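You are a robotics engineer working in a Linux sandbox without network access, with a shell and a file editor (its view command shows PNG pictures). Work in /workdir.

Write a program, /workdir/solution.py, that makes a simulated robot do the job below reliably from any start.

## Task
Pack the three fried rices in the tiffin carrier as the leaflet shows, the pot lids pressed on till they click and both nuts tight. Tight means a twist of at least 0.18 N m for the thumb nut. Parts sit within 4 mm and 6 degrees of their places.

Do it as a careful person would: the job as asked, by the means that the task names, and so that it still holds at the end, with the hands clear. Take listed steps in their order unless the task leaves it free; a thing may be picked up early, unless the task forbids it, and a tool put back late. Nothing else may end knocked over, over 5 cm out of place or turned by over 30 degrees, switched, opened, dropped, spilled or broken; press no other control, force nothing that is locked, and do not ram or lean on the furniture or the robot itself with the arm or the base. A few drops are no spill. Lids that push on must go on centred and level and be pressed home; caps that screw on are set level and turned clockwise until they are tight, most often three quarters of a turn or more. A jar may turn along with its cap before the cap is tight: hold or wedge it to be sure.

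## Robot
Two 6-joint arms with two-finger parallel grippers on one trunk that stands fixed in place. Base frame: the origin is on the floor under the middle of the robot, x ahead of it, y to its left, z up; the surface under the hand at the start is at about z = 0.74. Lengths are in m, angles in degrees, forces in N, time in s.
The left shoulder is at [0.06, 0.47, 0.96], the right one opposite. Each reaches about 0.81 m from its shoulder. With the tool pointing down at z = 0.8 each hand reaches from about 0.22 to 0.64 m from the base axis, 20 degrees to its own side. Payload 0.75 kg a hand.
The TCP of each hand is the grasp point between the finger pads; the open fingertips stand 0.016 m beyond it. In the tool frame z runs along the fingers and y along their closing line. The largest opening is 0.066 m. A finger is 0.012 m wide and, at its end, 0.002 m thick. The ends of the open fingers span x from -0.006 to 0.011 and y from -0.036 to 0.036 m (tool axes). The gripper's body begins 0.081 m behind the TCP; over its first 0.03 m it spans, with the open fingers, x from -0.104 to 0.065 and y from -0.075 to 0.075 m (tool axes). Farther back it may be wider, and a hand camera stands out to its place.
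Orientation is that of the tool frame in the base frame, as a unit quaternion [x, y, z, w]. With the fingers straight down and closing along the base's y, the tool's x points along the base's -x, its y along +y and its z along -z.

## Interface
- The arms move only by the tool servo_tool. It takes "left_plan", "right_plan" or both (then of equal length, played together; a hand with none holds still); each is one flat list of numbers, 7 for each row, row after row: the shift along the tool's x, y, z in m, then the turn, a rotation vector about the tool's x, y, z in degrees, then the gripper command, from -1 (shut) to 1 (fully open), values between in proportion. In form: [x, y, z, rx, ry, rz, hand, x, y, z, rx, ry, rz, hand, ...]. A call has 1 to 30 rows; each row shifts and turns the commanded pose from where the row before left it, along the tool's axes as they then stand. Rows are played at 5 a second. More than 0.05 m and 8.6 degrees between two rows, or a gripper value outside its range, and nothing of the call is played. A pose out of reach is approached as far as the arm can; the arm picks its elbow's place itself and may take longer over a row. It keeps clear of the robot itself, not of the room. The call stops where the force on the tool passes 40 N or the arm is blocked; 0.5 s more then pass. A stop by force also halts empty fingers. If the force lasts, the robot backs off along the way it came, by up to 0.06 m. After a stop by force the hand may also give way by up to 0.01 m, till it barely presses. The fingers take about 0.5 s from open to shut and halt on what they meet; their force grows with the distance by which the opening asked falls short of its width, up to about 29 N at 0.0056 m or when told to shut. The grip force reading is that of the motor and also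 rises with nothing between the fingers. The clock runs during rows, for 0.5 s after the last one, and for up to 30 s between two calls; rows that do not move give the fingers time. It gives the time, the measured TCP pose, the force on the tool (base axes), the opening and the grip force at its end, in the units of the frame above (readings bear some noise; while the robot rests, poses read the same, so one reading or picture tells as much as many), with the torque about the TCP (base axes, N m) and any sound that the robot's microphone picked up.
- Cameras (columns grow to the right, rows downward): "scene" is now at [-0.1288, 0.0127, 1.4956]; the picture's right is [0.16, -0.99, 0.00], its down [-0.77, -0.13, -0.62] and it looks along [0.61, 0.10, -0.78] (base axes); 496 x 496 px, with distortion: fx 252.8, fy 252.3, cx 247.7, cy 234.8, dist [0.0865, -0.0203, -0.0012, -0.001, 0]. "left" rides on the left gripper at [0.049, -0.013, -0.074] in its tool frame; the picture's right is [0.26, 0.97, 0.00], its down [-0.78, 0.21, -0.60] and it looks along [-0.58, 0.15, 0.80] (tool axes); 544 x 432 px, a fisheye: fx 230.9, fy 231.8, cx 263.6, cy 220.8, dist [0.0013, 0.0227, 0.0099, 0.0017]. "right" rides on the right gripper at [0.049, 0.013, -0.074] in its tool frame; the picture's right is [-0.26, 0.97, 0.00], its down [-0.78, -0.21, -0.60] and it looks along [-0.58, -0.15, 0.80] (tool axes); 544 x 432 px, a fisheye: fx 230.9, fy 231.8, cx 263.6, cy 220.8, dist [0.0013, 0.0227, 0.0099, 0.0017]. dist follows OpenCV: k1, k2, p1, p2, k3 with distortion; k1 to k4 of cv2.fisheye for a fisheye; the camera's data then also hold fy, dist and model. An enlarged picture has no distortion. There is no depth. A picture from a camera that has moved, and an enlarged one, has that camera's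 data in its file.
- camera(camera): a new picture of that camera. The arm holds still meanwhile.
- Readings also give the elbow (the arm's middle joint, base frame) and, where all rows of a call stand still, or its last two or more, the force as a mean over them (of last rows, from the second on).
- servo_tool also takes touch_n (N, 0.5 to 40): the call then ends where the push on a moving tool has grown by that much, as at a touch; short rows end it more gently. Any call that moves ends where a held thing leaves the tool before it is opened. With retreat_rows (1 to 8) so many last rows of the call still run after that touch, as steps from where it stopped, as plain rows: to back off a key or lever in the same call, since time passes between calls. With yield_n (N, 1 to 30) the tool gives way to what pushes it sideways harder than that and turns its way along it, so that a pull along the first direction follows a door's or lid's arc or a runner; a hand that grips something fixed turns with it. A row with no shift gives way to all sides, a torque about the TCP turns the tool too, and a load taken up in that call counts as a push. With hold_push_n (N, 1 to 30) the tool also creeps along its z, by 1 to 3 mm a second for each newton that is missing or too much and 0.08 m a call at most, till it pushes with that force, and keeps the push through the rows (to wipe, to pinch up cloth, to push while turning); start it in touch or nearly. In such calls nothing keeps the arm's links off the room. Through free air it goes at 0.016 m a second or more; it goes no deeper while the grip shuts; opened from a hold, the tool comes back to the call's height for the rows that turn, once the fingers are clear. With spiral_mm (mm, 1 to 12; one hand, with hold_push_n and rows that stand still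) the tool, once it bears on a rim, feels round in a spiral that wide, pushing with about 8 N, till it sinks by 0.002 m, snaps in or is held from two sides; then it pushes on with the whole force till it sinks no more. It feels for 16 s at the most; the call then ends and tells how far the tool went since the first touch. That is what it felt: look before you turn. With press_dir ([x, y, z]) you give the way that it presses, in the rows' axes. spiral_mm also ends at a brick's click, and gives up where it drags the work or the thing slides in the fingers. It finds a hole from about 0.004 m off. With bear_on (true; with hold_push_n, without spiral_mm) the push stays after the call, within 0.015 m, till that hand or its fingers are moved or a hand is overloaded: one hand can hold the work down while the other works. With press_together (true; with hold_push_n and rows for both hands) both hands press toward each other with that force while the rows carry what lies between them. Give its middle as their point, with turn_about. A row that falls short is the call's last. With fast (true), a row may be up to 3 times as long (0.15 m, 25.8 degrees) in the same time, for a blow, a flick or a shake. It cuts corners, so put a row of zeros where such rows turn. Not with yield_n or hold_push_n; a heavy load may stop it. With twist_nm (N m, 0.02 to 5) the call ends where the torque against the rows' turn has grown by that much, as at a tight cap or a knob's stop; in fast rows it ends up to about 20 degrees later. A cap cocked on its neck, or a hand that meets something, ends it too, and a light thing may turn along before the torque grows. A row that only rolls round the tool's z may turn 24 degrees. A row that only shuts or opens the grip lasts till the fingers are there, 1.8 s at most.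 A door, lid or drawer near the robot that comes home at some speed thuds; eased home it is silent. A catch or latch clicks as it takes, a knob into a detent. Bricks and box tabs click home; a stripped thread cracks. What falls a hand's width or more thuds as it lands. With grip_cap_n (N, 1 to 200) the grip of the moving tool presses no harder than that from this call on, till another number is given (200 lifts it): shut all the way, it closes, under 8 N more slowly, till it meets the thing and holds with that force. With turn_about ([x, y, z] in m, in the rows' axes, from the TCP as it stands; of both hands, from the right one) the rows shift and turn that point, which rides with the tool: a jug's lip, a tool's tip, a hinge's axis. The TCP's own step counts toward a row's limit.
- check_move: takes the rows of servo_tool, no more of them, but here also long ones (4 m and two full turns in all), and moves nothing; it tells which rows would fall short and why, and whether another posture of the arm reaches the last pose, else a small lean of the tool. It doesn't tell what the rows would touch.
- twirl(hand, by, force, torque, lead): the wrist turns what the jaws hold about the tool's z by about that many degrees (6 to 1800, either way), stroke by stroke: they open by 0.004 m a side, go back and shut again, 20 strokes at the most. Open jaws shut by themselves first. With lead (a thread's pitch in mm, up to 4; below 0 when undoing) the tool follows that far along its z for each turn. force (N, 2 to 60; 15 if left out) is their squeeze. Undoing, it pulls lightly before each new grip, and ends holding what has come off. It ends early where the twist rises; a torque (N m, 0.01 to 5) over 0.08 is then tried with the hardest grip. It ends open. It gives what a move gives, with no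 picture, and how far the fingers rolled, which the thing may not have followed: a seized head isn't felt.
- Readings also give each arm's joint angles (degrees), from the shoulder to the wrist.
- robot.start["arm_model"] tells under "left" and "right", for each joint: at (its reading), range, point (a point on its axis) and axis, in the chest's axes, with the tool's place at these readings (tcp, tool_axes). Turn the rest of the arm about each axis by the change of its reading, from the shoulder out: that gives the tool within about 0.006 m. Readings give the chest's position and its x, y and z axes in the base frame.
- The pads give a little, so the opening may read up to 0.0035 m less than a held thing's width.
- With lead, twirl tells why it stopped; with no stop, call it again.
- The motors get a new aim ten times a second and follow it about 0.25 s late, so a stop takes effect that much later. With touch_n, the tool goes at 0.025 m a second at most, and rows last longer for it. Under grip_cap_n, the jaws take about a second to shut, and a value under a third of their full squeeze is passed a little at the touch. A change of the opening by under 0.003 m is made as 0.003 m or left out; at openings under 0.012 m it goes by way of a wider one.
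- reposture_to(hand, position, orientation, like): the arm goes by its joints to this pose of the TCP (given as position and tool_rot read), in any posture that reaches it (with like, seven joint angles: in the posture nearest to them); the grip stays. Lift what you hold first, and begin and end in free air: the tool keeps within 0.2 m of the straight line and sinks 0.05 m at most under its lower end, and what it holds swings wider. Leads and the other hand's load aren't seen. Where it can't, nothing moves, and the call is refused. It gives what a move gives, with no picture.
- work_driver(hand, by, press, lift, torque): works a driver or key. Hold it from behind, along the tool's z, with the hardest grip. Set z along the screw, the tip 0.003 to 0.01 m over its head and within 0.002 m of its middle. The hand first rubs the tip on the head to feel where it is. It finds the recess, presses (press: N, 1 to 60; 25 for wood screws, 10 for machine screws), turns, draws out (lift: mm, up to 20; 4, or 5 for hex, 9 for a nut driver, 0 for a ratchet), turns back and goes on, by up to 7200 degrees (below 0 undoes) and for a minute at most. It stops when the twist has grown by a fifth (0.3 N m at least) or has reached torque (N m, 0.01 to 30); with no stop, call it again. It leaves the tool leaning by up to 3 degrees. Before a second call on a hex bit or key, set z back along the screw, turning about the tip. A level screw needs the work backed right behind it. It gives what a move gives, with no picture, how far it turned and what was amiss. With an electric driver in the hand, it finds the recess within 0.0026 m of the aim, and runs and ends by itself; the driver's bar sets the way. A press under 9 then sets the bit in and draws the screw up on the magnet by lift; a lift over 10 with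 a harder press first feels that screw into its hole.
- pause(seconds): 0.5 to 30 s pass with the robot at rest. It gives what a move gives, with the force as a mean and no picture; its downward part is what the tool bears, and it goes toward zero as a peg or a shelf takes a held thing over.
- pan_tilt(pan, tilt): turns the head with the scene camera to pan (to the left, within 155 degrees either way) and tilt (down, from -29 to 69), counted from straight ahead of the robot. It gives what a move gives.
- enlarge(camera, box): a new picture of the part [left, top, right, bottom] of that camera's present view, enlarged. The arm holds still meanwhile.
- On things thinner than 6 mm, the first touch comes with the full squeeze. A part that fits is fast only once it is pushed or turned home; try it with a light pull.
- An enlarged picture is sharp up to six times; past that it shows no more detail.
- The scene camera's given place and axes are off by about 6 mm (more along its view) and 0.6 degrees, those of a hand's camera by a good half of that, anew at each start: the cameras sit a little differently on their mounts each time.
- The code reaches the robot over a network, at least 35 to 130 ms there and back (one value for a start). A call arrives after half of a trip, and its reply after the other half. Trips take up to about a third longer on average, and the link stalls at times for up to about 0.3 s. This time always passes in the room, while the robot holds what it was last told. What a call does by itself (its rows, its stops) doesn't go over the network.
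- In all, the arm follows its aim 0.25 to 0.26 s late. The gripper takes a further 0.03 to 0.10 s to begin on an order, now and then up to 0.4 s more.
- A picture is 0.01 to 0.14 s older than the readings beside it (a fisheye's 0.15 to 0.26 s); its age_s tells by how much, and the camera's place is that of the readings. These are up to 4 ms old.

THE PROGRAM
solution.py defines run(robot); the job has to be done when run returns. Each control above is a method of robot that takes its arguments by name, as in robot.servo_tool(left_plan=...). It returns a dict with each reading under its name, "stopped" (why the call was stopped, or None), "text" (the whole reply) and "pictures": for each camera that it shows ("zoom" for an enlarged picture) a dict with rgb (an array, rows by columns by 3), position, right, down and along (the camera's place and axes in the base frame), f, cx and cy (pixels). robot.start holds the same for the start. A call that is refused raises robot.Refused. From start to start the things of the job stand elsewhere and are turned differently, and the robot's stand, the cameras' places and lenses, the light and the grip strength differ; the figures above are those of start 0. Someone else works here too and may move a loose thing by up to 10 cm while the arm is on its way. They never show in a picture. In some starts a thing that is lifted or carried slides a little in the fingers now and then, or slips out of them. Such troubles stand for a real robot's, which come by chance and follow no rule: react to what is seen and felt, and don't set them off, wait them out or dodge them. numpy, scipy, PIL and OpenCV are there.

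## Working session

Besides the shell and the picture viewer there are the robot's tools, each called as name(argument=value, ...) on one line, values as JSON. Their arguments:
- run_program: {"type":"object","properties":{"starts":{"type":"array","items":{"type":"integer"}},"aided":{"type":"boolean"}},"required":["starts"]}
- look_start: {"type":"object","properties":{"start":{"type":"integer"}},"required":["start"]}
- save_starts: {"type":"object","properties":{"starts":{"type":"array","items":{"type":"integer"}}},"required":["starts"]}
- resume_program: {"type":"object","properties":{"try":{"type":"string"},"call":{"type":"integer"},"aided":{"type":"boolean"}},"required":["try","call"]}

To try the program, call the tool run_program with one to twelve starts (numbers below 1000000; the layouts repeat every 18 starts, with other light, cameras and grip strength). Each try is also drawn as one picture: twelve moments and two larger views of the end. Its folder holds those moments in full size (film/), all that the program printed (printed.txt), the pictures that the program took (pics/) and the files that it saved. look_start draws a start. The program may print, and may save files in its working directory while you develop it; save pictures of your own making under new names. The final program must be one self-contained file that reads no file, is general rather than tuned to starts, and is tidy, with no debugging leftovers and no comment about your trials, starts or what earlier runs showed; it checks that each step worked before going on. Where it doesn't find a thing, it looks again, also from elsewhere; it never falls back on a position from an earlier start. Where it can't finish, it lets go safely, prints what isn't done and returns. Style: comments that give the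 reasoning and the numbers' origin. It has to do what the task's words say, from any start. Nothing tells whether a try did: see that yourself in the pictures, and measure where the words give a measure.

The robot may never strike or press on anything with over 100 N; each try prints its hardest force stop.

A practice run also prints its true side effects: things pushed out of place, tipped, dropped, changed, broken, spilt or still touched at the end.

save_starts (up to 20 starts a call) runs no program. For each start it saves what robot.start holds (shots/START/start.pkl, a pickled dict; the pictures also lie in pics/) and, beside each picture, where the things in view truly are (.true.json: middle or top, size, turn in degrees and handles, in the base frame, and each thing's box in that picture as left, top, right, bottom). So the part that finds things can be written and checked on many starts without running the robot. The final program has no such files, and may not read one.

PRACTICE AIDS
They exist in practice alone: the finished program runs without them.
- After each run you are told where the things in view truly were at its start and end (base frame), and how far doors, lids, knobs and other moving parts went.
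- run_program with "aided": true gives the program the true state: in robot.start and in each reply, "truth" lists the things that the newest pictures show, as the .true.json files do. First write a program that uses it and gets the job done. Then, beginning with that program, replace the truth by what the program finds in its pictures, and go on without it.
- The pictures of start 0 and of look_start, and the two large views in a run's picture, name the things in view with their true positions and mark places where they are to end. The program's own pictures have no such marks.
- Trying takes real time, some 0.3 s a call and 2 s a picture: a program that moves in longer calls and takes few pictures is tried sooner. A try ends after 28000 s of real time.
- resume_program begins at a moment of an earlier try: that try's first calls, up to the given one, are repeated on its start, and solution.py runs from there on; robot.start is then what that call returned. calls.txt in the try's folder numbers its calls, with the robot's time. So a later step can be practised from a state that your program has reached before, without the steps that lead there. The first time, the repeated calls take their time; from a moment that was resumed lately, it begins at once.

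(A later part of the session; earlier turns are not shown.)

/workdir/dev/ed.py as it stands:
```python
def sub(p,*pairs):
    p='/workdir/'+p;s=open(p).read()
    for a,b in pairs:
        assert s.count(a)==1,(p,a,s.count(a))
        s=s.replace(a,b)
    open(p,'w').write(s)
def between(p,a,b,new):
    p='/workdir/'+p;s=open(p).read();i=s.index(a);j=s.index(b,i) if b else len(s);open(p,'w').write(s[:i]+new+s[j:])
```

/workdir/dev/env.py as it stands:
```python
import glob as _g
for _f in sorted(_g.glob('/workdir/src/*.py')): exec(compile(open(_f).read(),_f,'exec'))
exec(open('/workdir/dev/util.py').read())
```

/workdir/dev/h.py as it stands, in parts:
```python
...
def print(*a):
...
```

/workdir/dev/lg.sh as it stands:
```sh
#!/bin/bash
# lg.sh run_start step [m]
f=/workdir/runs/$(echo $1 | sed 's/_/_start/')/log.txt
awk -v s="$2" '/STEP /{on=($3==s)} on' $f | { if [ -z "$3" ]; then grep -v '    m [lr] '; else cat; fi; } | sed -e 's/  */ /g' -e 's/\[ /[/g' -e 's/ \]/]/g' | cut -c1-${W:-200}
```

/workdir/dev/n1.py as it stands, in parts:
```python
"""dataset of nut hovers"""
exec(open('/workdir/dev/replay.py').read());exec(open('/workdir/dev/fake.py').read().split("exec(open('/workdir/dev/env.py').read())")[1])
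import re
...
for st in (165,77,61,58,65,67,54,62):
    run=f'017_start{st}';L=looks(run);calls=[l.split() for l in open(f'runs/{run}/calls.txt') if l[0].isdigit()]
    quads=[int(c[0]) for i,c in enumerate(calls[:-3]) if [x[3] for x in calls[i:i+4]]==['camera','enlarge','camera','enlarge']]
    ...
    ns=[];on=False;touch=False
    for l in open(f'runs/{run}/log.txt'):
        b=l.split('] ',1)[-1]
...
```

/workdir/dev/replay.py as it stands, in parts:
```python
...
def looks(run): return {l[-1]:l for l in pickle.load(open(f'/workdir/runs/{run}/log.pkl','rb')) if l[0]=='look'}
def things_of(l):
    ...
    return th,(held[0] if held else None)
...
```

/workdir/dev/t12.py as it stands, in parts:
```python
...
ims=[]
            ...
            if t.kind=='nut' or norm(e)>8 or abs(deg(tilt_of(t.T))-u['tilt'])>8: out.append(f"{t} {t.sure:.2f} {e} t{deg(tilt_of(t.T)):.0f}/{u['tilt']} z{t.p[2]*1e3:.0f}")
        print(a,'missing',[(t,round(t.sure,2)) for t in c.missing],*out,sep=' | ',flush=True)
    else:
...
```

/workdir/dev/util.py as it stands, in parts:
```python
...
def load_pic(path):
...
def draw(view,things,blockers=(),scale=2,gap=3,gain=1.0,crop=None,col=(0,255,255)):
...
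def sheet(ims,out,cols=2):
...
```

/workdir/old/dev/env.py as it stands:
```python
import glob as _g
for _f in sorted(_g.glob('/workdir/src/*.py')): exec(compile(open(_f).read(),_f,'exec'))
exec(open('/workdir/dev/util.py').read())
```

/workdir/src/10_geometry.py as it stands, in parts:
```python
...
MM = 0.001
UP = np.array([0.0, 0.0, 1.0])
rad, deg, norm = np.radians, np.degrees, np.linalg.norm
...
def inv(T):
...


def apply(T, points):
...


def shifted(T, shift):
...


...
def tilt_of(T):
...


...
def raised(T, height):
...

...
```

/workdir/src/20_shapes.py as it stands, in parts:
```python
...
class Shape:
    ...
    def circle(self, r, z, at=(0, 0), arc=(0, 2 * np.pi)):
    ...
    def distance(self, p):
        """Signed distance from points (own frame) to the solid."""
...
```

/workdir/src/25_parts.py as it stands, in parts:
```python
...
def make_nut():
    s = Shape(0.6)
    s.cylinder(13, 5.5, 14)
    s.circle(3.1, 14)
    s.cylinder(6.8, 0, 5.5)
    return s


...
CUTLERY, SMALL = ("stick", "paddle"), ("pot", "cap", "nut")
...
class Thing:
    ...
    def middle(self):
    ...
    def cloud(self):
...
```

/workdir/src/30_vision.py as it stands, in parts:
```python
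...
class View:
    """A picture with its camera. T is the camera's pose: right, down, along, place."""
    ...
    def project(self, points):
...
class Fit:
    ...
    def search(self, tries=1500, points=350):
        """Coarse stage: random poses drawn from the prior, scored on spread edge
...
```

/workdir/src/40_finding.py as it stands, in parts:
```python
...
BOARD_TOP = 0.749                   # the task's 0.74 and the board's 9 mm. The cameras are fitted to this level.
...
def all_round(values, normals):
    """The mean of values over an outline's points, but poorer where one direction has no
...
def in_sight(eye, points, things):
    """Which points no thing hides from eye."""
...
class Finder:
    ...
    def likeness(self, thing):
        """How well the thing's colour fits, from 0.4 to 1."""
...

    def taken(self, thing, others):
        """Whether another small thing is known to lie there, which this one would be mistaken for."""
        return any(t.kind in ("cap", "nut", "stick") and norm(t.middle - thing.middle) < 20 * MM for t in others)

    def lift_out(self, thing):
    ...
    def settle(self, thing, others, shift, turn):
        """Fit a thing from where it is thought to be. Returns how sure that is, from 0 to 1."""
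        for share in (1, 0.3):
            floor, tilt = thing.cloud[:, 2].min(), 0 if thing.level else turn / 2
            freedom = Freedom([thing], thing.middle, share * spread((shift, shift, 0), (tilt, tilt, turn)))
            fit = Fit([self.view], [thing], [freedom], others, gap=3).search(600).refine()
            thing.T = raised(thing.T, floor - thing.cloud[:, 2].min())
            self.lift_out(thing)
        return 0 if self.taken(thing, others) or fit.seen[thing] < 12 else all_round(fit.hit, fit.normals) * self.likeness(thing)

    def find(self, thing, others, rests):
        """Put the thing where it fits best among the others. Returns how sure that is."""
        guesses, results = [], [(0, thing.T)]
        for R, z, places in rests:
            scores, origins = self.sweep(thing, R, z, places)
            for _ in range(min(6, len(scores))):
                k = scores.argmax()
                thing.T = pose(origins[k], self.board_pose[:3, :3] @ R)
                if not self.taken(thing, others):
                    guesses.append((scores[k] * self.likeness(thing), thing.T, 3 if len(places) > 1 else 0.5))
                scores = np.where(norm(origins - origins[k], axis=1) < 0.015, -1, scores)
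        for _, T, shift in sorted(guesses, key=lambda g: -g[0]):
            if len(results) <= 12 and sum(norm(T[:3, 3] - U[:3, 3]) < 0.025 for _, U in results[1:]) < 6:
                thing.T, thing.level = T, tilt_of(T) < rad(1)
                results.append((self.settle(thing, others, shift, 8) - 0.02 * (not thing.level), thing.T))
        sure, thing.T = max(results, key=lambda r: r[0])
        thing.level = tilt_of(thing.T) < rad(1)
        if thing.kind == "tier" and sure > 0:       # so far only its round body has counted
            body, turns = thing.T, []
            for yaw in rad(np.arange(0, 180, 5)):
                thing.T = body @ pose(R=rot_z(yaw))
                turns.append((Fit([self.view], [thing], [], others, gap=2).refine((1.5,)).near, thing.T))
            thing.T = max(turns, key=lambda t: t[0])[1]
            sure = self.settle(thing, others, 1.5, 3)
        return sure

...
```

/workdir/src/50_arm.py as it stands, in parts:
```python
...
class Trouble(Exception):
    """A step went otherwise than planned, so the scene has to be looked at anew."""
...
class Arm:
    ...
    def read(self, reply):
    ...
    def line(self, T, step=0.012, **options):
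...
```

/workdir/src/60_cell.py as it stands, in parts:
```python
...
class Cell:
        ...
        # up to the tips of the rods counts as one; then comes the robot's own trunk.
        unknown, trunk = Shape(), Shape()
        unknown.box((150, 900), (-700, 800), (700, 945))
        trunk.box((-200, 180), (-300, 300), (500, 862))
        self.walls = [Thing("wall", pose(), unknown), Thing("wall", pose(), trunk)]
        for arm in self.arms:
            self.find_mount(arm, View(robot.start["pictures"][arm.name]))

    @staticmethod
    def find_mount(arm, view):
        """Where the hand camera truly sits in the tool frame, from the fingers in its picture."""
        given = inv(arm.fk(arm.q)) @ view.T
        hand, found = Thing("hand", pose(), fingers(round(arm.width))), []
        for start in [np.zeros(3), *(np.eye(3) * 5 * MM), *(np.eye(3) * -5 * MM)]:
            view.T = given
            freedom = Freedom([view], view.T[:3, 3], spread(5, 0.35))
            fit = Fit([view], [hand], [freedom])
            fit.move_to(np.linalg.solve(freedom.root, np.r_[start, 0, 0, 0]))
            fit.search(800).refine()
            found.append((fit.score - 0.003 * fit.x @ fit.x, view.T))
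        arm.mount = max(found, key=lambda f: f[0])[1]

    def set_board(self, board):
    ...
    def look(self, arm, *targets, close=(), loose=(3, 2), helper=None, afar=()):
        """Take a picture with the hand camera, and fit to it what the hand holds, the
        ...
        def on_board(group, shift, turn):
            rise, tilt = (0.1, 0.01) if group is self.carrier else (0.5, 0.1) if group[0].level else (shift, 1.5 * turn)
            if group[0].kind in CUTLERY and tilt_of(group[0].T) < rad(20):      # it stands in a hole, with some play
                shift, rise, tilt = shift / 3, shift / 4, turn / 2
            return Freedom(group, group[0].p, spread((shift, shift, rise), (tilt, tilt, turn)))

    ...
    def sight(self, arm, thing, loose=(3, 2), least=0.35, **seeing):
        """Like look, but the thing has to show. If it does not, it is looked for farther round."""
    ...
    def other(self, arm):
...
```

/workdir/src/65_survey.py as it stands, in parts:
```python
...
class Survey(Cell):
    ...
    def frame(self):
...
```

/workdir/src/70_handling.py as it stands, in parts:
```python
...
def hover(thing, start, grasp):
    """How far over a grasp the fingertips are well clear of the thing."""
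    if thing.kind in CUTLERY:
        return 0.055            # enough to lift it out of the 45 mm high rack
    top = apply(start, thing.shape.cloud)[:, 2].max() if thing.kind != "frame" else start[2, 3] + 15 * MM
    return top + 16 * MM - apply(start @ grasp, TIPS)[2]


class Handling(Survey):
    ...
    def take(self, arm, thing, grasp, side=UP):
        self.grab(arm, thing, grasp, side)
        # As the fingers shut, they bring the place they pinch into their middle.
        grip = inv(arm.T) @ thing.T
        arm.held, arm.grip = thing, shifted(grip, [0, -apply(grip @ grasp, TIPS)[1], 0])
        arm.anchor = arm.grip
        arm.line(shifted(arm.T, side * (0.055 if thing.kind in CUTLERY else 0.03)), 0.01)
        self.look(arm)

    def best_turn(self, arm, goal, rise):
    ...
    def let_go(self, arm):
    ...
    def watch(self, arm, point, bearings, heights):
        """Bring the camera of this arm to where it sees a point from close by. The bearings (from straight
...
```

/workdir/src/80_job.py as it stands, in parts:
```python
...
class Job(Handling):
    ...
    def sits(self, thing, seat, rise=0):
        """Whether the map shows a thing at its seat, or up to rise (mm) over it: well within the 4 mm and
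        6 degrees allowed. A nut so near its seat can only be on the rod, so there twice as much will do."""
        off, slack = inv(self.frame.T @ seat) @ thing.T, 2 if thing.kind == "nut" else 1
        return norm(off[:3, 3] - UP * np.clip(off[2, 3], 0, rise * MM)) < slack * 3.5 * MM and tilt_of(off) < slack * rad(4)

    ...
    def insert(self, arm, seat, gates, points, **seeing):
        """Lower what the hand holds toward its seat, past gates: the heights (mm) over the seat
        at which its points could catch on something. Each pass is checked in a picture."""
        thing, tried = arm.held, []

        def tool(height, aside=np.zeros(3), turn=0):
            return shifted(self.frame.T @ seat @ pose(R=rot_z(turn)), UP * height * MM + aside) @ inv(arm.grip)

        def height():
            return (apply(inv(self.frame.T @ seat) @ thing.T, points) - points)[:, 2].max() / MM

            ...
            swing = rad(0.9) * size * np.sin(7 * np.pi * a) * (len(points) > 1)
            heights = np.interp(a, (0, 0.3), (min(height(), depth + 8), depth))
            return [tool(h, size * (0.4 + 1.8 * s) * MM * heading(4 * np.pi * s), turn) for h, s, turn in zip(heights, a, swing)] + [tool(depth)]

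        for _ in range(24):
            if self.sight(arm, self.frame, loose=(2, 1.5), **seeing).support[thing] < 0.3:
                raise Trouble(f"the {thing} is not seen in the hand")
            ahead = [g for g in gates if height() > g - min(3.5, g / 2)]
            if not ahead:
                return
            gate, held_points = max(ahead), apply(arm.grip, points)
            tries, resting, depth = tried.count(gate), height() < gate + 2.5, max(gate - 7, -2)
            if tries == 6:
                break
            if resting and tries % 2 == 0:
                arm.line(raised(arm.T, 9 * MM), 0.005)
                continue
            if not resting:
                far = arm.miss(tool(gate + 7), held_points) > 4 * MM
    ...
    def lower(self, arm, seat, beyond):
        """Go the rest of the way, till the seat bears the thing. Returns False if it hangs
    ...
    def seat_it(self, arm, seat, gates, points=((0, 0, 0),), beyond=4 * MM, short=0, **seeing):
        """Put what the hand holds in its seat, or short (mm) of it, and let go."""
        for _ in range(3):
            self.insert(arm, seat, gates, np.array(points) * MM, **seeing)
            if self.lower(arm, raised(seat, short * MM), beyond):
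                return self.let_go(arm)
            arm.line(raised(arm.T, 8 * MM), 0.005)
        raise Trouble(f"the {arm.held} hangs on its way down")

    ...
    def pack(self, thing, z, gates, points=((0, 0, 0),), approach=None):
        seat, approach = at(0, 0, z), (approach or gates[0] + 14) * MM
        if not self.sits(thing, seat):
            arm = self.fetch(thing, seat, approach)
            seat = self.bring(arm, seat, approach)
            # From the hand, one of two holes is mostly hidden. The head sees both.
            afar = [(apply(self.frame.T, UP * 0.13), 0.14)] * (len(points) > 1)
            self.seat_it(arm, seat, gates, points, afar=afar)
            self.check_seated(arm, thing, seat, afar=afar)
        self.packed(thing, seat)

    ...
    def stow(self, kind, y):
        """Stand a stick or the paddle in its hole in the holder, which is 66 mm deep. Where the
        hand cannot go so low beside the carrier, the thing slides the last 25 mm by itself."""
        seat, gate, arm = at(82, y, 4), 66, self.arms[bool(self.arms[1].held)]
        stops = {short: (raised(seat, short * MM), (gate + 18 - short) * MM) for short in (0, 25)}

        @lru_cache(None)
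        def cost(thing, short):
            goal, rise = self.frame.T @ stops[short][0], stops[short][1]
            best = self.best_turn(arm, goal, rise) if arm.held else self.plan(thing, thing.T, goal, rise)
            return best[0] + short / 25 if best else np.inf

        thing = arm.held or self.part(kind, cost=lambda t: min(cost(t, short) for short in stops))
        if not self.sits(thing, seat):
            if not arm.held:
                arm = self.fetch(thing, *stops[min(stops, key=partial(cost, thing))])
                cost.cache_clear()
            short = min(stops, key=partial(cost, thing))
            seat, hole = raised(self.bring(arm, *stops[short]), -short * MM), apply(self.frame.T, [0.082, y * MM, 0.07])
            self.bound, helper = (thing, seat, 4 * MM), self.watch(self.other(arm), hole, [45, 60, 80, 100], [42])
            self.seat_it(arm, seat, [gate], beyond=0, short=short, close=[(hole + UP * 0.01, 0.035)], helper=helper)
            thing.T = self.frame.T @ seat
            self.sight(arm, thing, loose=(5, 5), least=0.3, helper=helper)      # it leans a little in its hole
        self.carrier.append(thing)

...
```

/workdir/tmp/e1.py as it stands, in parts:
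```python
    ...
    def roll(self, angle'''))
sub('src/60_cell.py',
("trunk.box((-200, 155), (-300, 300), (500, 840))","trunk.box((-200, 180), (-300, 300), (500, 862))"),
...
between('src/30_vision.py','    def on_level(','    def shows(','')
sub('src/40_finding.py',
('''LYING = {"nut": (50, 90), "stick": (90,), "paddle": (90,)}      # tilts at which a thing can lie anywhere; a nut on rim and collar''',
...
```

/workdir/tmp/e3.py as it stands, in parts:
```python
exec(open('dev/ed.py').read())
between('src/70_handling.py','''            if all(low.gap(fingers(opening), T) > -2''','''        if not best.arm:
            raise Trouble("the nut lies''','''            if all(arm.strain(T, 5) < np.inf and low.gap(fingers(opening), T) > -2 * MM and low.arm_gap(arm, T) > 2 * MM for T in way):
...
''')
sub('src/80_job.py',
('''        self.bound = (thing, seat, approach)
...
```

View /workdir/tmp/a.png

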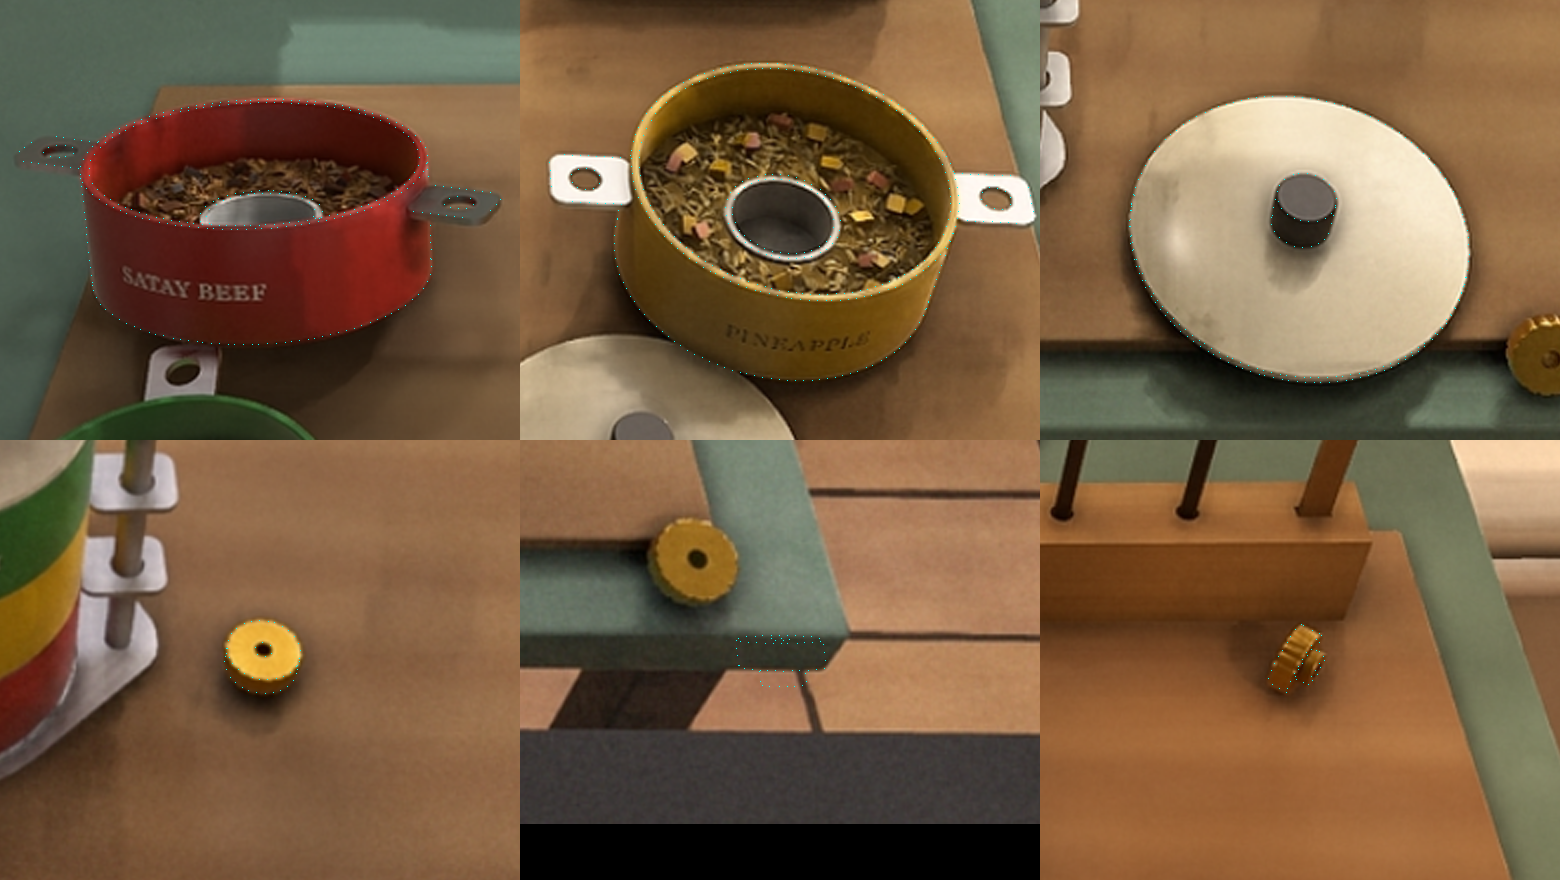

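```bash
cd /workdir; python - <<'E'
exec(open('dev/ed.py').read())
sub('dev/t12.py',("""        print(a,'missing',""","""        for t in [t for t in c.things+c.missing if t.kind=='nut' and t.sure<.6]:
            u=v.project(t.middle[None])[0];ims.append(draw(v,[t],c.things,3,4,crop=[u[0]-60,u[1]-50,u[0]+60,u[1]+50]))
        print(a,'missing',"""))
E
python dev/t12.py 017_165:1
```

```text
017_165:1 | missing | [] | nut 0.73 [-1.  0.] t0/0 z749 | nut 0.45 [ 90. 136.] t44/0 z754
```

View /workdir/tmp/a.png

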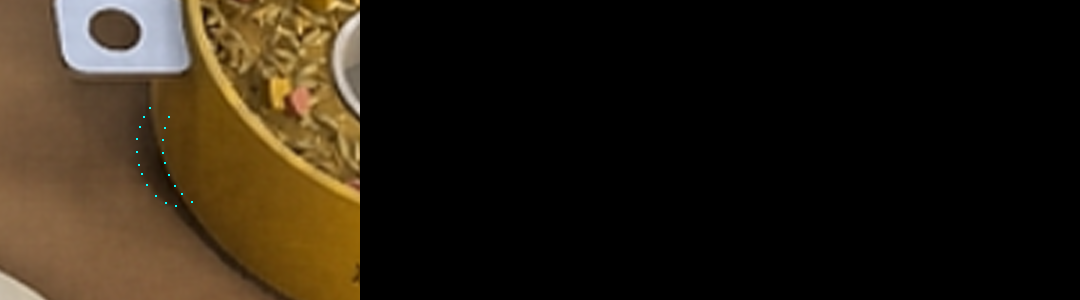

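```bash
cd /workdir; python - <<'E'
exec(open('dev/ed.py').read())
sub('src/40_finding.py',('''        return 0 if self.taken(thing, others) or fit.seen[thing] < 12 else all_round(fit.hit, fit.normals) * self.likeness(thing)
''','''        if self.taken(thing, others) or fit.seen[thing] < 12:
            return 0
        shown = in_sight(self.view.T[:3, 3], thing.cloud + 3 * MM * UP, others).mean()      # a sliver proves little
        return all_round(fit.hit, fit.normals) * self.likeness(thing) * min(1, 0.3 + 2 * shown)
'''))
E
(python dev/t12.py 017_165:1 017_54:1 010_19:1 017_56:1 014_40:1 010_24:1 017_61:1 017_62:1 010_28:1 > tmp/f1.txt 2>&1 &  python dev/t12.py 017_65:1 014_48:1 017_67:1 010_34:1 013_51:1 014_59:1 014_147:1 013_45:1 > tmp/f2.txt 2>&1 &) ; sleep 1; W=190 dev/lg.sh 017_61 17 | head -40; W=190 dev/lg.sh 017_54 17 | head -30
```

```text
[1617] STEP 17 the paddle
[1617] FETCH paddle [82. -26. 4.] 0.084
[1617] GRAB right paddle [-0. -6.3 139.7] [0. 0. 1.]
[1617] q [3. 37. 75. 38. 65. -92.] lean 35.0
[1632] L165 r sc0.64 d[2.2 -2.9 -2.6][0.9 -0.1 0.4] | paddle 0.68/73 [4.9 -2. 0.9] y2.9 t6.2
[1634] L166 r sc0.62 d[-0.9 0.2 0.4][0.1 0. 0.1] | paddle 0.47/82 [1.4 -0.4 -0.2] y-3.2 t8.2
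[1643] L167 r sc0.69 d[5.9 1.4 1.4][0.1 -0.1 0.3] | held 0.76/83 [1.2 4.8 1.9] [-0.4 -1.2 0.3] @[190.2 -328.3 12.1] t5.5
[1645] STOPPED stopped in row 4 (right hand): the arm was blocked; the commanded pose is now the measured one
[1645] PRINT the paddle: the right arm: stopped in row 4 (right hand): the arm was blocked; the commanded pose is now the measured one
[1645] FREE_HANDS
[1648] SURVEY None
[1654] cpu 1 missing []
[1662] WATCH left [0.5 -0. 0.8]
[1669] INSERT right [82. -26. 4.] [[0. 0. 0.]]
[1669] L168 r sc0.55 d[-3.7 5.3 2.8][-0.8 -0. 0.5] | frame 0.51/727 [3.3 4.8 0.3] y0.4 t0.3 | held 0.82/338 [1.4 10.2 0.6] [2.6 -0.7 -7.2] @[74.6 -27.6 71.4] t1.6
[1674] L169 r sc0.56 d[1.1 1.6 -1.7][0.1 -0. 1.2] | frame 0.39/699 [0.2 -0.6 -0.3] y1.9 t0.3 | held 0.79/335 [1.4 10.4 0.4] [3.4 -0.7 -7.1] @[73.2 -30. 75.7] t2.0
[1680] L170 r sc0.59 d[-0.1 0.8 -0.4][-0. -0. 0.1] | frame 0.45/677 [0.4 0.4 -0.3] y-0.1 t0.3 | held 0.73/443 [0.3 7.7 0.1] [1.4 -0.6 -1.4] @[80.5 -29.3 75.5] t2.5
[1690] L171 r sc0.56 d[0.7 0.1 0.2][0.1 0.1 -0.2] | frame 0.43/679 [0.1 0.8 -0.2] y0.0 t0.2 | held 0.71/536 [-0.3 7.1 0.2] [1.7 -0.4 -1.4] @[81.4 -27.3 64.5] t0.3
[1690] LOWER right [82. -26. 4.] 0
[1699] INSERT right [82. -26. 4.] [[0. 0. 0.]]
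[1699] L172 r sc0.56 d[-0. 0.2 -0.5][0.1 -0. -0.1] | frame 0.43/689 [0. 0.4 -0.2] y0.0 t0.3 | held 0.69/501 [-0.6 6.1 -0.1] [1.4 -0.2 -1.7] @[81.9 -26.4 47.9] t0.3
[1699] LOWER right [82. -26. 4.] 0
[1705] INSERT right [82. -26. 4.] [[0. 0. 0.]]
[1705] L173 r sc0.59 d[0.2 -0.1 0.6][-0. 0.2 -0.2] | frame 0.48/344 [0.1 0.4 -0.1] y0.0 t0.2 | held 0.64/362 [-1.8 3.3 0.5] [-0.3 0.2 -1.7] @[81.9 -26. 49.6] t0.9
[1705] LOWER right [82. -26. 4.] 0
[1712] PRINT the paddle: the paddle hangs on its way down
[1712] FREE_HANDS
[1716] SURVEY None
[1731] cpu 4 missing []
[1741] WATCH left [0.5 -0. 0.8]
[1748] INSERT right [82. -26. 4.] [[0. 0. 0.]]
[1748] L174 r sc0.54 d[-1.9 -2. 0.4][0. -0.3 -1.3] | frame 0.44/674 [2.9 5.5 0.2] y0.5 t0.2 | held 0.67/508 [1.2 -3.5 0.2] [-3.1 -1. -6.8] @[77.9 -48.1 70.7] t4.4
[1753] L175 r sc0.55 d[-0.2 1. -0.7][-0.3 -0.2 0.2] | frame 0.43/657 [0.2 0.2 0.] y-0.1 t0.3 | held 0.75/473 [0.4 -4.7 0.1] [-3.9 -0.7 -0.6] @[78.1 -48.4 80.4] t5.4
[1761] L176 r sc0.53 d[1.1 -0.1 -0.6][0.5 0. 0.6] | frame 0.39/317 [-0.2 -1.2 -0.5] y2.0 t0.3 | held 0.44/382 [1.7 2.8 0.5] [0.6 -1.2 -4.2] @[83.3 -20.2 77.2] t4.5
[1765] L177 r sc0.56 d[0.6 -0.1 0.2][0.4 0.2 0.2] | frame 0.42/292 [0.1 0.5 -0.2] y-0.0 t0.3 | held 0.57/375 [5.1 19.6 3.1] [6.7 -2.8 -2.] @[85. -9.5 82.1] t6.5
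[1769] L178 r sc0.56 d[-0.7 1.2 -0.8][-0.5 -0.1 0.7] | frame 0.37/592 [0.2 -0. -0.2] y-0.1 t0.3 | held 0.61/579 [0.5 -4. -1.4] [-2.5 -0.8 -0.9] @[77.1 -50.2 75.] t10.2
[1775] L179 r sc0.54 d[1.3 -1.1 1.1][0.2 0.3 -0.4] | frame 0.43/324 [0.1 0.1 -0.2] y-0.1 t0.3 | held 0.45/375 [0.1 -1.5 0.2] [-1. -0.2 -7.9] @[81.4 -24.5 78.6] t1.7
[1789] L180 r sc0.60 d[-1. 1.1 -0.6][-0.3 -0.3 0.3] | frame 0.43/319 [0.2 -0. -0.1] y0.0 t0.3 | held 0.72/380 [-0.6 -10. 2.1] [-6.6 -0.4 -1.7] @[83. -31.6 70.6] t5.5
[1793] L181 r sc0.57 d[0.8 -0.7 0.1][0.2 0.1 -0.4] | frame 0.46/305 [-0.2 0. -0.1] y-0.1 t0.3 | held 0.60/400 [-0.4 -4.3 1.8] [-3.3 -0.5 -1.3] @[82.6 -19.8 63.8] t3.3
[1793] LOWER right [82. -26. 4.] 0
[1909] STEP 17 the paddle
[1909] FETCH paddle [82. -26. 4.] 0.084
[1909] GRAB right paddle [-0. -8.8 139.] [0. 0. 1.]
[1909] q [4. 49. 58. 47. 68. -91.] lean 45.0
[1923] L200 r sc0.55 d[2.4 -2.5 -0.3][0.4 0.6 0.9] | paddle 0.47/87 [4.5 -1.9 2.4] y1.0 t5.6
[1925] L201 r sc0.55 d[-0. -0.4 -0.7][0.1 0.2 -0.1] | paddle 0.46/93 [0.6 -0.8 -0.1] y-2.8 t10.7
[1930] PRINT the paddle: the paddle is not between the fingers
[1930] FREE_HANDS
[1932] SURVEY None
[1938] cpu 2 missing []
[1938] PRINT the paddle: the carrier is not seen
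[1938] FREE_HANDS
[1938] SURVEY None
[1938] cpu 2 missing []
[1938] PRINT the paddle: the carrier is not seen
[1938] FREE_HANDS
[1938] SURVEY None
[1938] cpu 2 missing []
[1938] PRINT the paddle: the carrier is not seen
[1938] FREE_HANDS
[1938] SURVEY None
[1938] cpu 2 missing []
[1938] PRINT the paddle: the carrier is not seen
[1938] FREE_HANDS
[1938] SURVEY None
[1938] cpu 2 missing []
[1938] PRINT the paddle: the carrier is not seen
[1938] FREE_HANDS
[1938] SURVEY None
[1938] cpu 2 missing []
```

```bash
cd /workdir; python - <<'E'
exec(open('dev/ed.py').read())
sub('src/40_finding.py',
("guesses.append((scores[k] * self.likeness(thing), thing.T, 3 if len(places) > 1 else 0.5))",
 "guesses.append((scores[k] * self.likeness(thing), thing.T, (3, 8) if len(places) > 1 else (0.3, 0.5)))"),
("for _, T, shift in sorted(guesses","for _, T, doubt in sorted(guesses"),
("self.settle(thing, others, shift, 8) - 0.02","self.settle(thing, others, *doubt) - 0.02"))
sub('src/60_cell.py',
('''            if group[0].kind in CUTLERY and tilt_of(group[0].T) < rad(20):      # it stands in a hole, with some play
                shift, rise, tilt = shift / 3, shift / 4, turn / 2
''','''            if group[0].kind in CUTLERY and group[0].level:         # seen edge-on it shows little, but the rack holds it
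                shift, tilt, turn = shift / 6, turn / 12, turn / 4
            elif group[0].kind in CUTLERY and tilt_of(group[0].T) < rad(20):    # it leans, or hangs, in the holder
                shift, rise, tilt = shift / 4, 3 * shift, turn / 3
'''))
sub('src/70_handling.py',
('''        arm.line(shifted(arm.T, side * (0.055 if thing.kind in CUTLERY else 0.03)), 0.01)
        self.look(arm)
''','''        lifted = shifted(arm.T, side * (hover(thing, thing.T, grasp) if thing.kind in CUTLERY else 0.03))
        arm.line(lifted, 0.01)
        if arm.T[2, 3] < lifted[2, 3] - 15 * MM:
            arm.line(before, 0.01, free=False)
            self.let_go(arm)
            raise Trouble(f"the {thing} is caught on something")
        self.look(arm)
'''),
('''        grip = inv(arm.T) @ thing.T
''','''        before, grip = arm.T, inv(arm.T) @ thing.T
'''),
('''        return 0.055            # enough to lift it out of the 45 mm high rack
''','''        return 0.058            # enough to lift it out of the 45 mm high rack
'''))
sub('src/80_job.py',
('''            if not ahead:
                return
''','''            if not ahead:
                return height()
'''),
('''Each pass is checked in a picture."""''','''Each pass is checked in a picture. Returns the height at the end."""'''),
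('''            self.insert(arm, seat, gates, np.array(points) * MM, **seeing)
            if self.lower(arm, raised(seat, short * MM), beyond):
''','''            height = self.insert(arm, seat, gates, np.array(points) * MM, **seeing)
            # Cutlery that is seen well inside its hole binds only as long as it is held.
            if self.lower(arm, raised(seat, short * MM), beyond) or arm.held.kind in CUTLERY and height < gates[0] - 12:
'''),
('''            self.bound, helper = (thing, seat, 4 * MM), self.watch(self.other(arm), hole, [45, 60, 80, 100], [42])
            self.seat_it(arm, seat, [gate], beyond=0, short=short, close=[(hole + UP * 0.01, 0.035)], helper=helper)
            thing.T = self.frame.T @ seat
            self.sight(arm, thing, loose=(5, 5), least=0.3, helper=helper)      # it leans a little in its hole
''','''            # Its own hand sees the paddle edge-on, so the other hand and the head have to see its face.
            bearings = [45, 55, 63, 116, 125] if kind == "paddle" else [45, 60, 80, 100]
            seeing = dict(helper=self.watch(self.other(arm), hole, bearings, [42]), afar=[(hole + UP * 0.1, 0.07)] * (kind == "paddle"))
            self.bound = (thing, seat, 0.05)
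            self.seat_it(arm, seat, [gate], beyond=0, short=short, close=[(hole + UP * 0.01, 0.035)], **seeing)
            thing.T, thing.level = self.frame.T @ seat, False
            self.sight(arm, thing, loose=(5, 5), least=0.3, **seeing)
            if not self.sits(thing, seat, 2):
                raise Trouble(f"the {thing} has not slid home")
'''),
('''        if not self.sits(thing, seat):
            if not arm.held:''','''        if not self.sits(thing, seat, 2):
            if not arm.held:'''),
('''A nut so near its seat can only be on the rod, so there twice as much will do."""
        off, slack = inv(self.frame.T @ seat) @ thing.T, 2 if thing.kind == "nut" else 1
''','''A nut or cutlery so near its seat can only be in it, so there twice as much will do."""
        off, slack = inv(self.frame.T @ seat) @ thing.T, 2 if thing.kind in ("nut", *CUTLERY) else 1
'''))
E
python dev/n2.py 2>&1 | sed 's/  */ /g;s/\[ /[/g' | awk '/<</ || NR%3==0' | head -90; cat tmp/f1.txt tmp/f2.txt
```

```text
165 l 120 [-1. -0.2 5.8] [0.4 1.3 7. ] own 0.35 0.39 t1 help 0.77 0.56 t1 <<
77 l 117 [1.8 -0.8 13.2] [2.3 -0.1 14.1] own 0.56 0.36 t0 help 0.66 0.57 t0 
77 l 122 [-1.3 -0.4 8.6] [-1.1 -0.1 10. ] own 0.48 0.34 t2 help 0.72 0.56 t2 <<
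77 l 123 [-1.2 -0.5 6.2] [-0.9 -0.3 8.2] own 0.40 0.34 t2 help 0.86 0.56 t0 <<
77 r 151 [0.6 0.3 11.5] [0.5 0.5 13. ] own 0.42 0.38 t2 help 0.82 0.43 t1 
77 r 152 [0.6 0.2 10.2] [0.6 0.5 11.4] own 0.41 0.40 t2 help 0.87 0.45 t1 <<
61 l 119 [-1.1 0.2 8.3] [-0.5 0.1 10.4] own 0.32 0.36 t1 help 0.71 0.53 t0 <<
61 l 120 [-0.6 -0.2 6.2] [-0.3 -0.1 7.8] own 0.36 0.35 t1 help 0.78 0.57 t1 <<
61 r 143 [-0.1 -0.9 9. ] [0.9 -1.9 10.9] own 0.39 0.45 t2 help 0.66 0.55 t2 <<
61 r 144 [-0.6 -0.5 5.3] [0.7 -2.2 7.1] own 0.53 0.49 t2 help 0.84 0.53 t1 <<
58 l 111 [-0.9 0.4 9. ] [-0.7 0.5 10.7] own 0.48 0.30 t1 help 0.62 0.70 t2 <<
58 l 112 [-1. 0.2 7.8] [-0.7 -0.6 9.8] own 0.41 0.32 t1 help 0.69 0.71 t1 <<
58 r 136 [-0.6 1. 6.7] [-0.9 0.4 8.2] own 0.51 0.32 t3 help 0.84 0.54 t2 <<
58 r 137 [-0.9 1. 6.5] [-0.9 0.4 8.6] own 0.51 0.34 t2 help 0.80 0.53 t2 <<
65 l 133 [1. -0.6 13. ] [1.1 -1.4 13.7] own 0.47 0.37 t2 help 0.37 0.51 t2 
65 l 139 [1. -0.7 13.2] [1.7 -1.8 9.2] own 0.48 0.40 t3 help 0.47 0.50 t1 <<
65 l 146 [-1. 0.4 8.9] [0.2 -0.3 3.4] own 0.36 0.41 t3 help 0.51 0.53 t4 <<
65 l 147 [-1.2 0.7 8.8] [-0.7 0.2 10.4] own 0.34 0.42 t4 help 0.47 0.49 t1 <<
65 r 165 [-0. -0.1 11.5] [0.2 0.4 10.5] own 0.42 0.43 t2 help 0.70 0.55 t2 <<
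65 r 166 [-0.4 -0. 10. ] [-0.3 0.6 9.4] own 0.45 0.45 t3 help 0.69 0.53 t3 <<
67 l 132 [0.1 -0.5 12.7] [1.3 -1.5 13.9] own 0.47 0.43 t4 help 0.74 0.50 t1 
67 l 174 [0.6 -0.5 5.2] [-0.2 0.1 11.1] own 0.47 0.36 t2 help 0.91 0.49 t3 <<
67 r 196 [0.4 -0.5 11.8] [4.1 0.9 14.2] own 0.36 0.46 t1 help 0.62 0.71 t5 
67 r 197 [1. -0.5 7.4] [4.5 0.7 8.9] own 0.35 0.37 t4 help 0.66 0.81 t4 <<
67 r 215 [1. 1.2 13.3] [1.6 0.9 13.4] own 0.53 0.40 t2 help 0.70 0.47 t1 
67 r 227 [1. 1.8 13.3] [1.6 1.5 12.5] own 0.53 0.38 t2 help 0.69 0.45 t0 
67 r 249 [0.9 1. 13.4] [2.5 1.2 13.8] own 0.52 0.36 t1 help 0.54 0.51 t4 
67 r 277 [0.1 0.6 13.4] [1.5 0.3 14.4] own 0.51 0.37 t3 help 0.69 0.51 t1 
67 r 285 [-1.3 -0.4 7.4] [0.2 -0.4 9.4] own 0.43 0.39 t2 help 0.74 0.47 t0 <<
67 r 286 [-1.5 -0.2 7.4] [-0.2 -0.5 9.3] own 0.45 0.39 t2 help 0.77 0.49 t1 <<
54 l 139 [-0.2 0.1 12.1] [0.4 -0.3 14.3] own 0.44 0.31 t0 help 0.40 0.61 t0 
54 l 140 [-0.4 -0.1 8.1] [-0.2 -0.1 8.6] own 0.37 0.32 t0 help 0.64 0.70 t0 <<
54 r 170 [0.6 0.1 13.2] [1. 0.2 14.3] own 0.49 0.43 t2 help 0.57 0.42 t1 
54 r 178 [-1.2 -1. 10.7] [-0.7 -1. 11.3] own 0.33 0.46 t2 help 0.66 0.42 t1 <<
54 r 179 [-1. -1.2 9.5] [-0.5 -1.1 10.5] own 0.28 0.46 t2 help 0.67 0.41 t0 <<
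62 l 160 [0.8 -2. 13. ] [1.3 -3. 14.4] own 0.42 0.40 t1 help 0.75 0.65 t1 
62 l 178 [0.7 -0.3 12.7] [1.8 -1.1 12.6] own 0.47 0.44 t2 help 0.73 0.49 t4 
62 r 211 [0.7 0.9 12.6] [1.4 0.7 13.4] own 0.42 0.41 t0 help 0.37 0.61 t2 
017_165:1 | missing | [] | nut 0.73 [-1.  0.] t0/0 z749 | nut 0.42 [ 90. 136.] t44/0 z754
017_65:1 | missing | [] | nut 0.68 [ 0. -0.] t58/57 z748 | nut 0.62 [ 1. -1.] t90/90 z753
```

```bash
cd /workdir; python - <<'E'
exec(open('dev/ed.py').read())
sub('src/40_finding.py',('''        if self.taken(thing, others) or fit.seen[thing] < 12:
            return 0
        shown = in_sight(self.view.T[:3, 3], thing.cloud + 3 * MM * UP, others).mean()      # a sliver proves little
        return all_round(fit.hit, fit.normals) * self.likeness(thing) * min(1, 0.3 + 2 * shown)
''','''        return 0 if self.taken(thing, others) or fit.seen[thing] < 12 else all_round(fit.hit, fit.normals) * self.likeness(thing)
'''),
('''    def taken(self, thing, others):
        """Whether another small thing is known to lie there, which this one would be mistaken for."""
        return any(t.kind in ("cap", "nut", "stick") and norm(t.middle - thing.middle) < 20 * MM for t in others)
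''','''    @staticmethod
    def taken(thing, others):
        """Whether the place is that of a small thing that looks alike, or lies in a tier that stands on the board."""
        inside = (t.shape.distance(apply(inv(t.T), thing.cloud)) < -2 * MM for t in others if t.kind == "tier")
        return (any(t.kind in ("cap", "nut", "stick") and norm(t.middle - thing.middle) < 20 * MM for t in others)
                or thing.cloud[:, 2].min() < BOARD_TOP + MM and any(points.mean() > 0.15 for points in inside))
'''))
sub('src/25_parts.py',("    s.circle(3.1, 14)\n","    s.circle(3.1, 0)\n    s.circle(3.1, 14)\n"))
E
W=170 dev/lg.sh 017_77 14 | grep -v "^\S* L[0-9]* . sc[0-9.]* d[^|]*$" | grep -v "frame" | head -60; cat dev/replay.py; cat tmp/f1.txt tmp/f2.txt
```

```text
[1106] STEP 14 the right nut
[1106] FETCH nut [0. -76. 174.8] 0.032
[1106] TURN_UP nut
[1106] GRAB right nut [-7.3 -10.9 17.8] [-0. -0.7 0.7]
[1106] q [3. 66. 48. 49. 70. -16.] lean 70.0
[1122] L131 r sc0.63 d[-0.1 -1.5 -3.1][0.1 -0.2 -0.4] | nut 0.54/276 [-0.7 -0.6 -0.3] y0.3 t57.2
[1124] L132 r sc0.59 d[0.2 -0.2 -0.1][-0.2 -0.1 -0.] | nut 0.47/288 [-0.3 0.7 -0.6] y0.0 t59.5
[1132] L133 r sc0.67 d[0. 0.2 -0.2][-0.2 0.5 -0.] | held 0.59/52 [1.1 3.4 -1.7] [0.7 -0.2 0.3] @[235. -314.2 2.9] t61.1
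[1132] PUT_BACK right
[1132] PUT_DOWN right [521.6 -297.8 752.7]
[1142] L134 r sc0.77 d[-0.8 0.2 -0.6][0.2 0.7 0.2] | held 0.64/74 [2.2 0.6 1.] [4.3 -11.6 1.4] @[143.4 -320.4 29.1] t29.6
[1148] LET_GO right
[1151] LOSE nut
[1151] SURVEY
[1157] find nut 0.19 [401.6 0.7 932.5] y1 t0
[1157] find nut 0.54 [531.4 -311.2 761.7] y54 t87
[1157] cpu 17 missing []
[1157] TURN_UP nut
[1157] GRAB right nut [-6.6 0. -0.9] [-0.4 -0.6 0.7]
[1157] q [7. 37. 111. 93. 31. 49.] lean 132.0
[1187] L135 r sc0.61 d[-0.2 -0.4 -0.6][0.2 -0.3 0.1] | nut 0.48/346 [-1.2 0.8 0.7] y-1.3 t89.4
[1189] L136 r sc0.60 d[-0.4 0.1 0.4][0. 0.1 0.] | nut 0.47/337 [-0.1 -0.1 0.2] y0.4 t89.2
[1196] L137 r sc0.68 d[0.2 0. -0.1][-0.1 0. -0.1] | held 0.51/77 [1.6 0.1 0.] [1.8 -0.2 0.6] @[141.1 -351.4 27.] t89.3
[1196] PUT_BACK right
[1196] PUT_DOWN right [521.8 -327.8 764.]
[1214] L138 r sc0.68 d[0.2 0.2 -0.2][-0.2 -0.2 0.1] | held 0.57/78 [2. 0. 0.2] [1.6 0.7 0.6] @[147.3 -352.8 38.1] t99.0
[1218] LET_GO right
[1221] LOSE nut
[1221] SURVEY
[1229] find nut 0.13 [374.1 -44.1 926.3] y-3 t0
[1229] find nut 0.47 [537.1 -340.6 762.2] y135 t91
[1229] cpu 21 missing []
[1229] TURN_UP nut
[1229] GRAB right nut [-7.3 0. 19.9] [-0.4 0.4 0.8]
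[1229] q [32. 40. 98. -56. 47. -62.] lean 52.0
[1262] L139 r sc0.57 d[0.2 0.5 0.9][-0.4 0.5 -0.3] | nut 0.40/306 [-1.3 1.1 2.1] y-0.5 t89.6
[1266] L140 r sc0.59 d[-0.3 -0.2 0.][-0. 0. 0.1] | nut 0.41/306 [0.1 -0.1 -0.1] y0.1 t89.9
[1274] L141 r sc0.74 d[0.8 -0. -0.6][0.1 0. -0.2] | held 0.48/66 [13.1 0.4 4.5] [1.8 6.1 0.] SLID @[144.2 -347.5 20.9] t95.9
[1274] PUT_BACK right
[1274] PUT_DOWN right [521.8 -327.8 750.8]
[1282] L142 r sc0.69 d[0.7 0.6 -0.2][0.3 -0.1 0.1] | held 0.47/72 [1.1 -0.7 -1.] [3. 4.1 -1.7] @[145.5 -348.7 22.9] t19.1
[1287] LET_GO right
[1290] LOSE nut
[1290] SURVEY
[1296] find nut 0.12 [374.1 -44.1 926.3] y-3 t0
[1296] find nut 0.71 [515. -336.5 749.] y0 t0
[1296] cpu 21 missing []
[1296] GRAB right nut [-3. 1.8 22.] [0. 0. 1.]
[1296] q [17. 39. 89. 0. 52. -134.] lean 0.0
[1327] L143 r sc0.62 d[-1.2 -0.4 0.2][-0.1 0. -0.] | nut 0.53/315 [4.9 -2.4 -2.6] y0.0 t0.1
[1329] L144 r sc0.59 d[-0. 0.2 -0.3][0.1 -0.2 -0.1] | nut 0.50/321 [0.3 0. -0.2] y0.0 t0.2
[1339] L145 r sc0.67 d[-0.2 -0.1 -0.2][-0.1 -0. 0.] | held 0.61/78 [-0.5 0.3 -1.8] [0.8 1.4 -0.] @[141.1 -364.1 15.9] t2.3
[1339] START_NUT right [0. -76. 174.8]
[1346] WATCH left [0.4 -0. 0.9]
[1398] LET_GO right
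[1414] SCREW_DOWN right nut [0. -76. 174.8]
[1414] PRINT the right nut: the nut is not seen on its rod
[1414] FREE_HANDS
[1418] SURVEY nut
[1424] LOSE nut
exec(open('/workdir/dev/env.py').read())
def looks(run): return {l[-1]:l for l in pickle.load(open(f'/workdir/runs/{run}/log.pkl','rb')) if l[0]=='look'}
def things_of(l):
    th=[Thing(k,T,colour=c) for k,c,T,*_ in l[8]];held=[t for t,x in zip(th,l[8]) if x[3]]
    return th,(held[0] if held else None)
def pics_of(run):
    """picture files grouped by look"""
    fs=sorted(glob.glob(f'/workdir/runs/{run}/pics/*.png'));return fs
def rebuild(run,n):
    """a Job in the state after look n (the other arm parked)"""
    exec(open('/workdir/dev/fake.py').read().split("exec(open('/workdir/dev/env.py').read())")[1],globals())
    L=looks(run);l=L[n];Cell.find_mount=staticmethod(lambda arm,v:setattr(arm,'mount',inv(arm.fk(arm.q))@v.T))
    c=Job(Fake(0));th,held=things_of(l);c.things=th;c.set_board([t for t in th if t.kind=='board'][0]);c.carrier=[t for t in th if t.kind=='frame']
    c.carrier+=[t for t in th if t is not held and t.kind!='frame' and norm(t.p[:2]-c.frame.p[:2])<.09 and t.p[2]>.7515]
    for a in c.arms:
        a.place(a.ik(tool_at(np.array([0.25, 1.17 * a.shoulder[1], 1.04]), 0.0)))
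        if a.name==l[1]:
            a.errors,a.mount,a.width=l[5],l[6],l[7];a.held=held
            if held: a.grip=a.anchor=inv(l[3])@held.T
            a.place(l[2]);arm=a
    return c,arm
def why(c,arm,goal,rise=0.03,radius=.5):
    gap=c.gaps(arm,arm.width);print('goal q',deg(arm.ik(goal)).round(),'gap',round(gap(goal)*1e3),'start',round(gap(arm.T)*1e3))
    for T in c.arch(arm,arm.T,goal,max(arm.T[2,3],goal[2,3])+rise,radius)[::3]: print('  ',(T[:3,3]*1e3).round(),deg(arm.ik(T)).round(),round(gap(T)*1e3))
017_165:1 | missing | [] | nut 0.73 [-1.  0.] t0/0 z749 | nut 0.42 [ 90. 136.] t44/0 z754
017_65:1 | missing | [] | nut 0.68 [ 0. -0.] t58/57 z748 | nut 0.62 [ 1. -1.] t90/90 z753
```

```bash
cd /workdir; cat > dev/n3.py <<'E'
"""dataset of nut close-ups before a grasp"""
exec(open('/workdir/dev/replay.py').read())
import re
out=[]
for st in (165,77,61,58,65,67,54,62):
    run=f'017_start{st}';L=looks(run);calls=[l.split() for l in open(f'runs/{run}/calls.txt') if l[0].isdigit()]
    pairs=[int(c[0]) for i,c in enumerate(calls[:-1]) if [x[3] for x in calls[i:i+2]]==['camera','enlarge']]
    pic=dict(zip([int(c[0]) for c in calls if c[3] in('camera','enlarge')],sorted(glob.glob(f'runs/{run}/pics/*.png'),key=lambda f:int(os.path.basename(f).split('_')[0]))[3:]))
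    tq={int(c[0]):float(c[1]) for c in calls};on=False;used=set()
    for l in open(f'runs/{run}/log.txt'):
        b=l.split('] ',1)[-1]
        if b.startswith('GRAB'): on=' nut ' in b
        if b.startswith(('PRINT','LET_GO','START')): on=False
        m=re.match(r'L(\d+) ',b)
        if on and m and '| nut' in b:
            n=int(m.group(1));t=float(l[1:l.index(']')]);q=[q for q in pairs if q not in used and t-1<tq[q]<t+6 and L[n][1] in pic[q]]
            if not q: continue
            used.add(q[0]);th,_=things_of(L[n]);nut=min([x for x in th if x.kind=='nut'],key=lambda x:norm(x.p-L[n][3][:3,3]))
            out.append(dict(st=st,n=n,file=pic[q[0]+1],wide=pic[q[0]],T=L[n][3]@L[n][6],hand=L[n][3],nut=nut.T,sup=float(re.search(r'nut (\S+)/',b).group(1))))
pickle.dump(out,open('tmp/grabs.pkl','wb'));print(len(out))
D=[d for d in out if d['sup']>.3]
ims=[]
for d in D:
    if tilt_of(d['nut'])>.2 or d['st']==77 or d['n']%3==0:
        v=View(load_pic(d['file']),d['T']);im=cv2.resize(v.rgb,(190,190),interpolation=cv2.INTER_AREA);cv2.putText(im,f"{d['st']}/{d['n']} t{deg(tilt_of(d['nut'])):.0f}",(2,12),0,.45,(0,255,255));ims.append(im)
sheet(ims,'tmp/a.png',8)
E
python dev/n3.py
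```

```text
94
```

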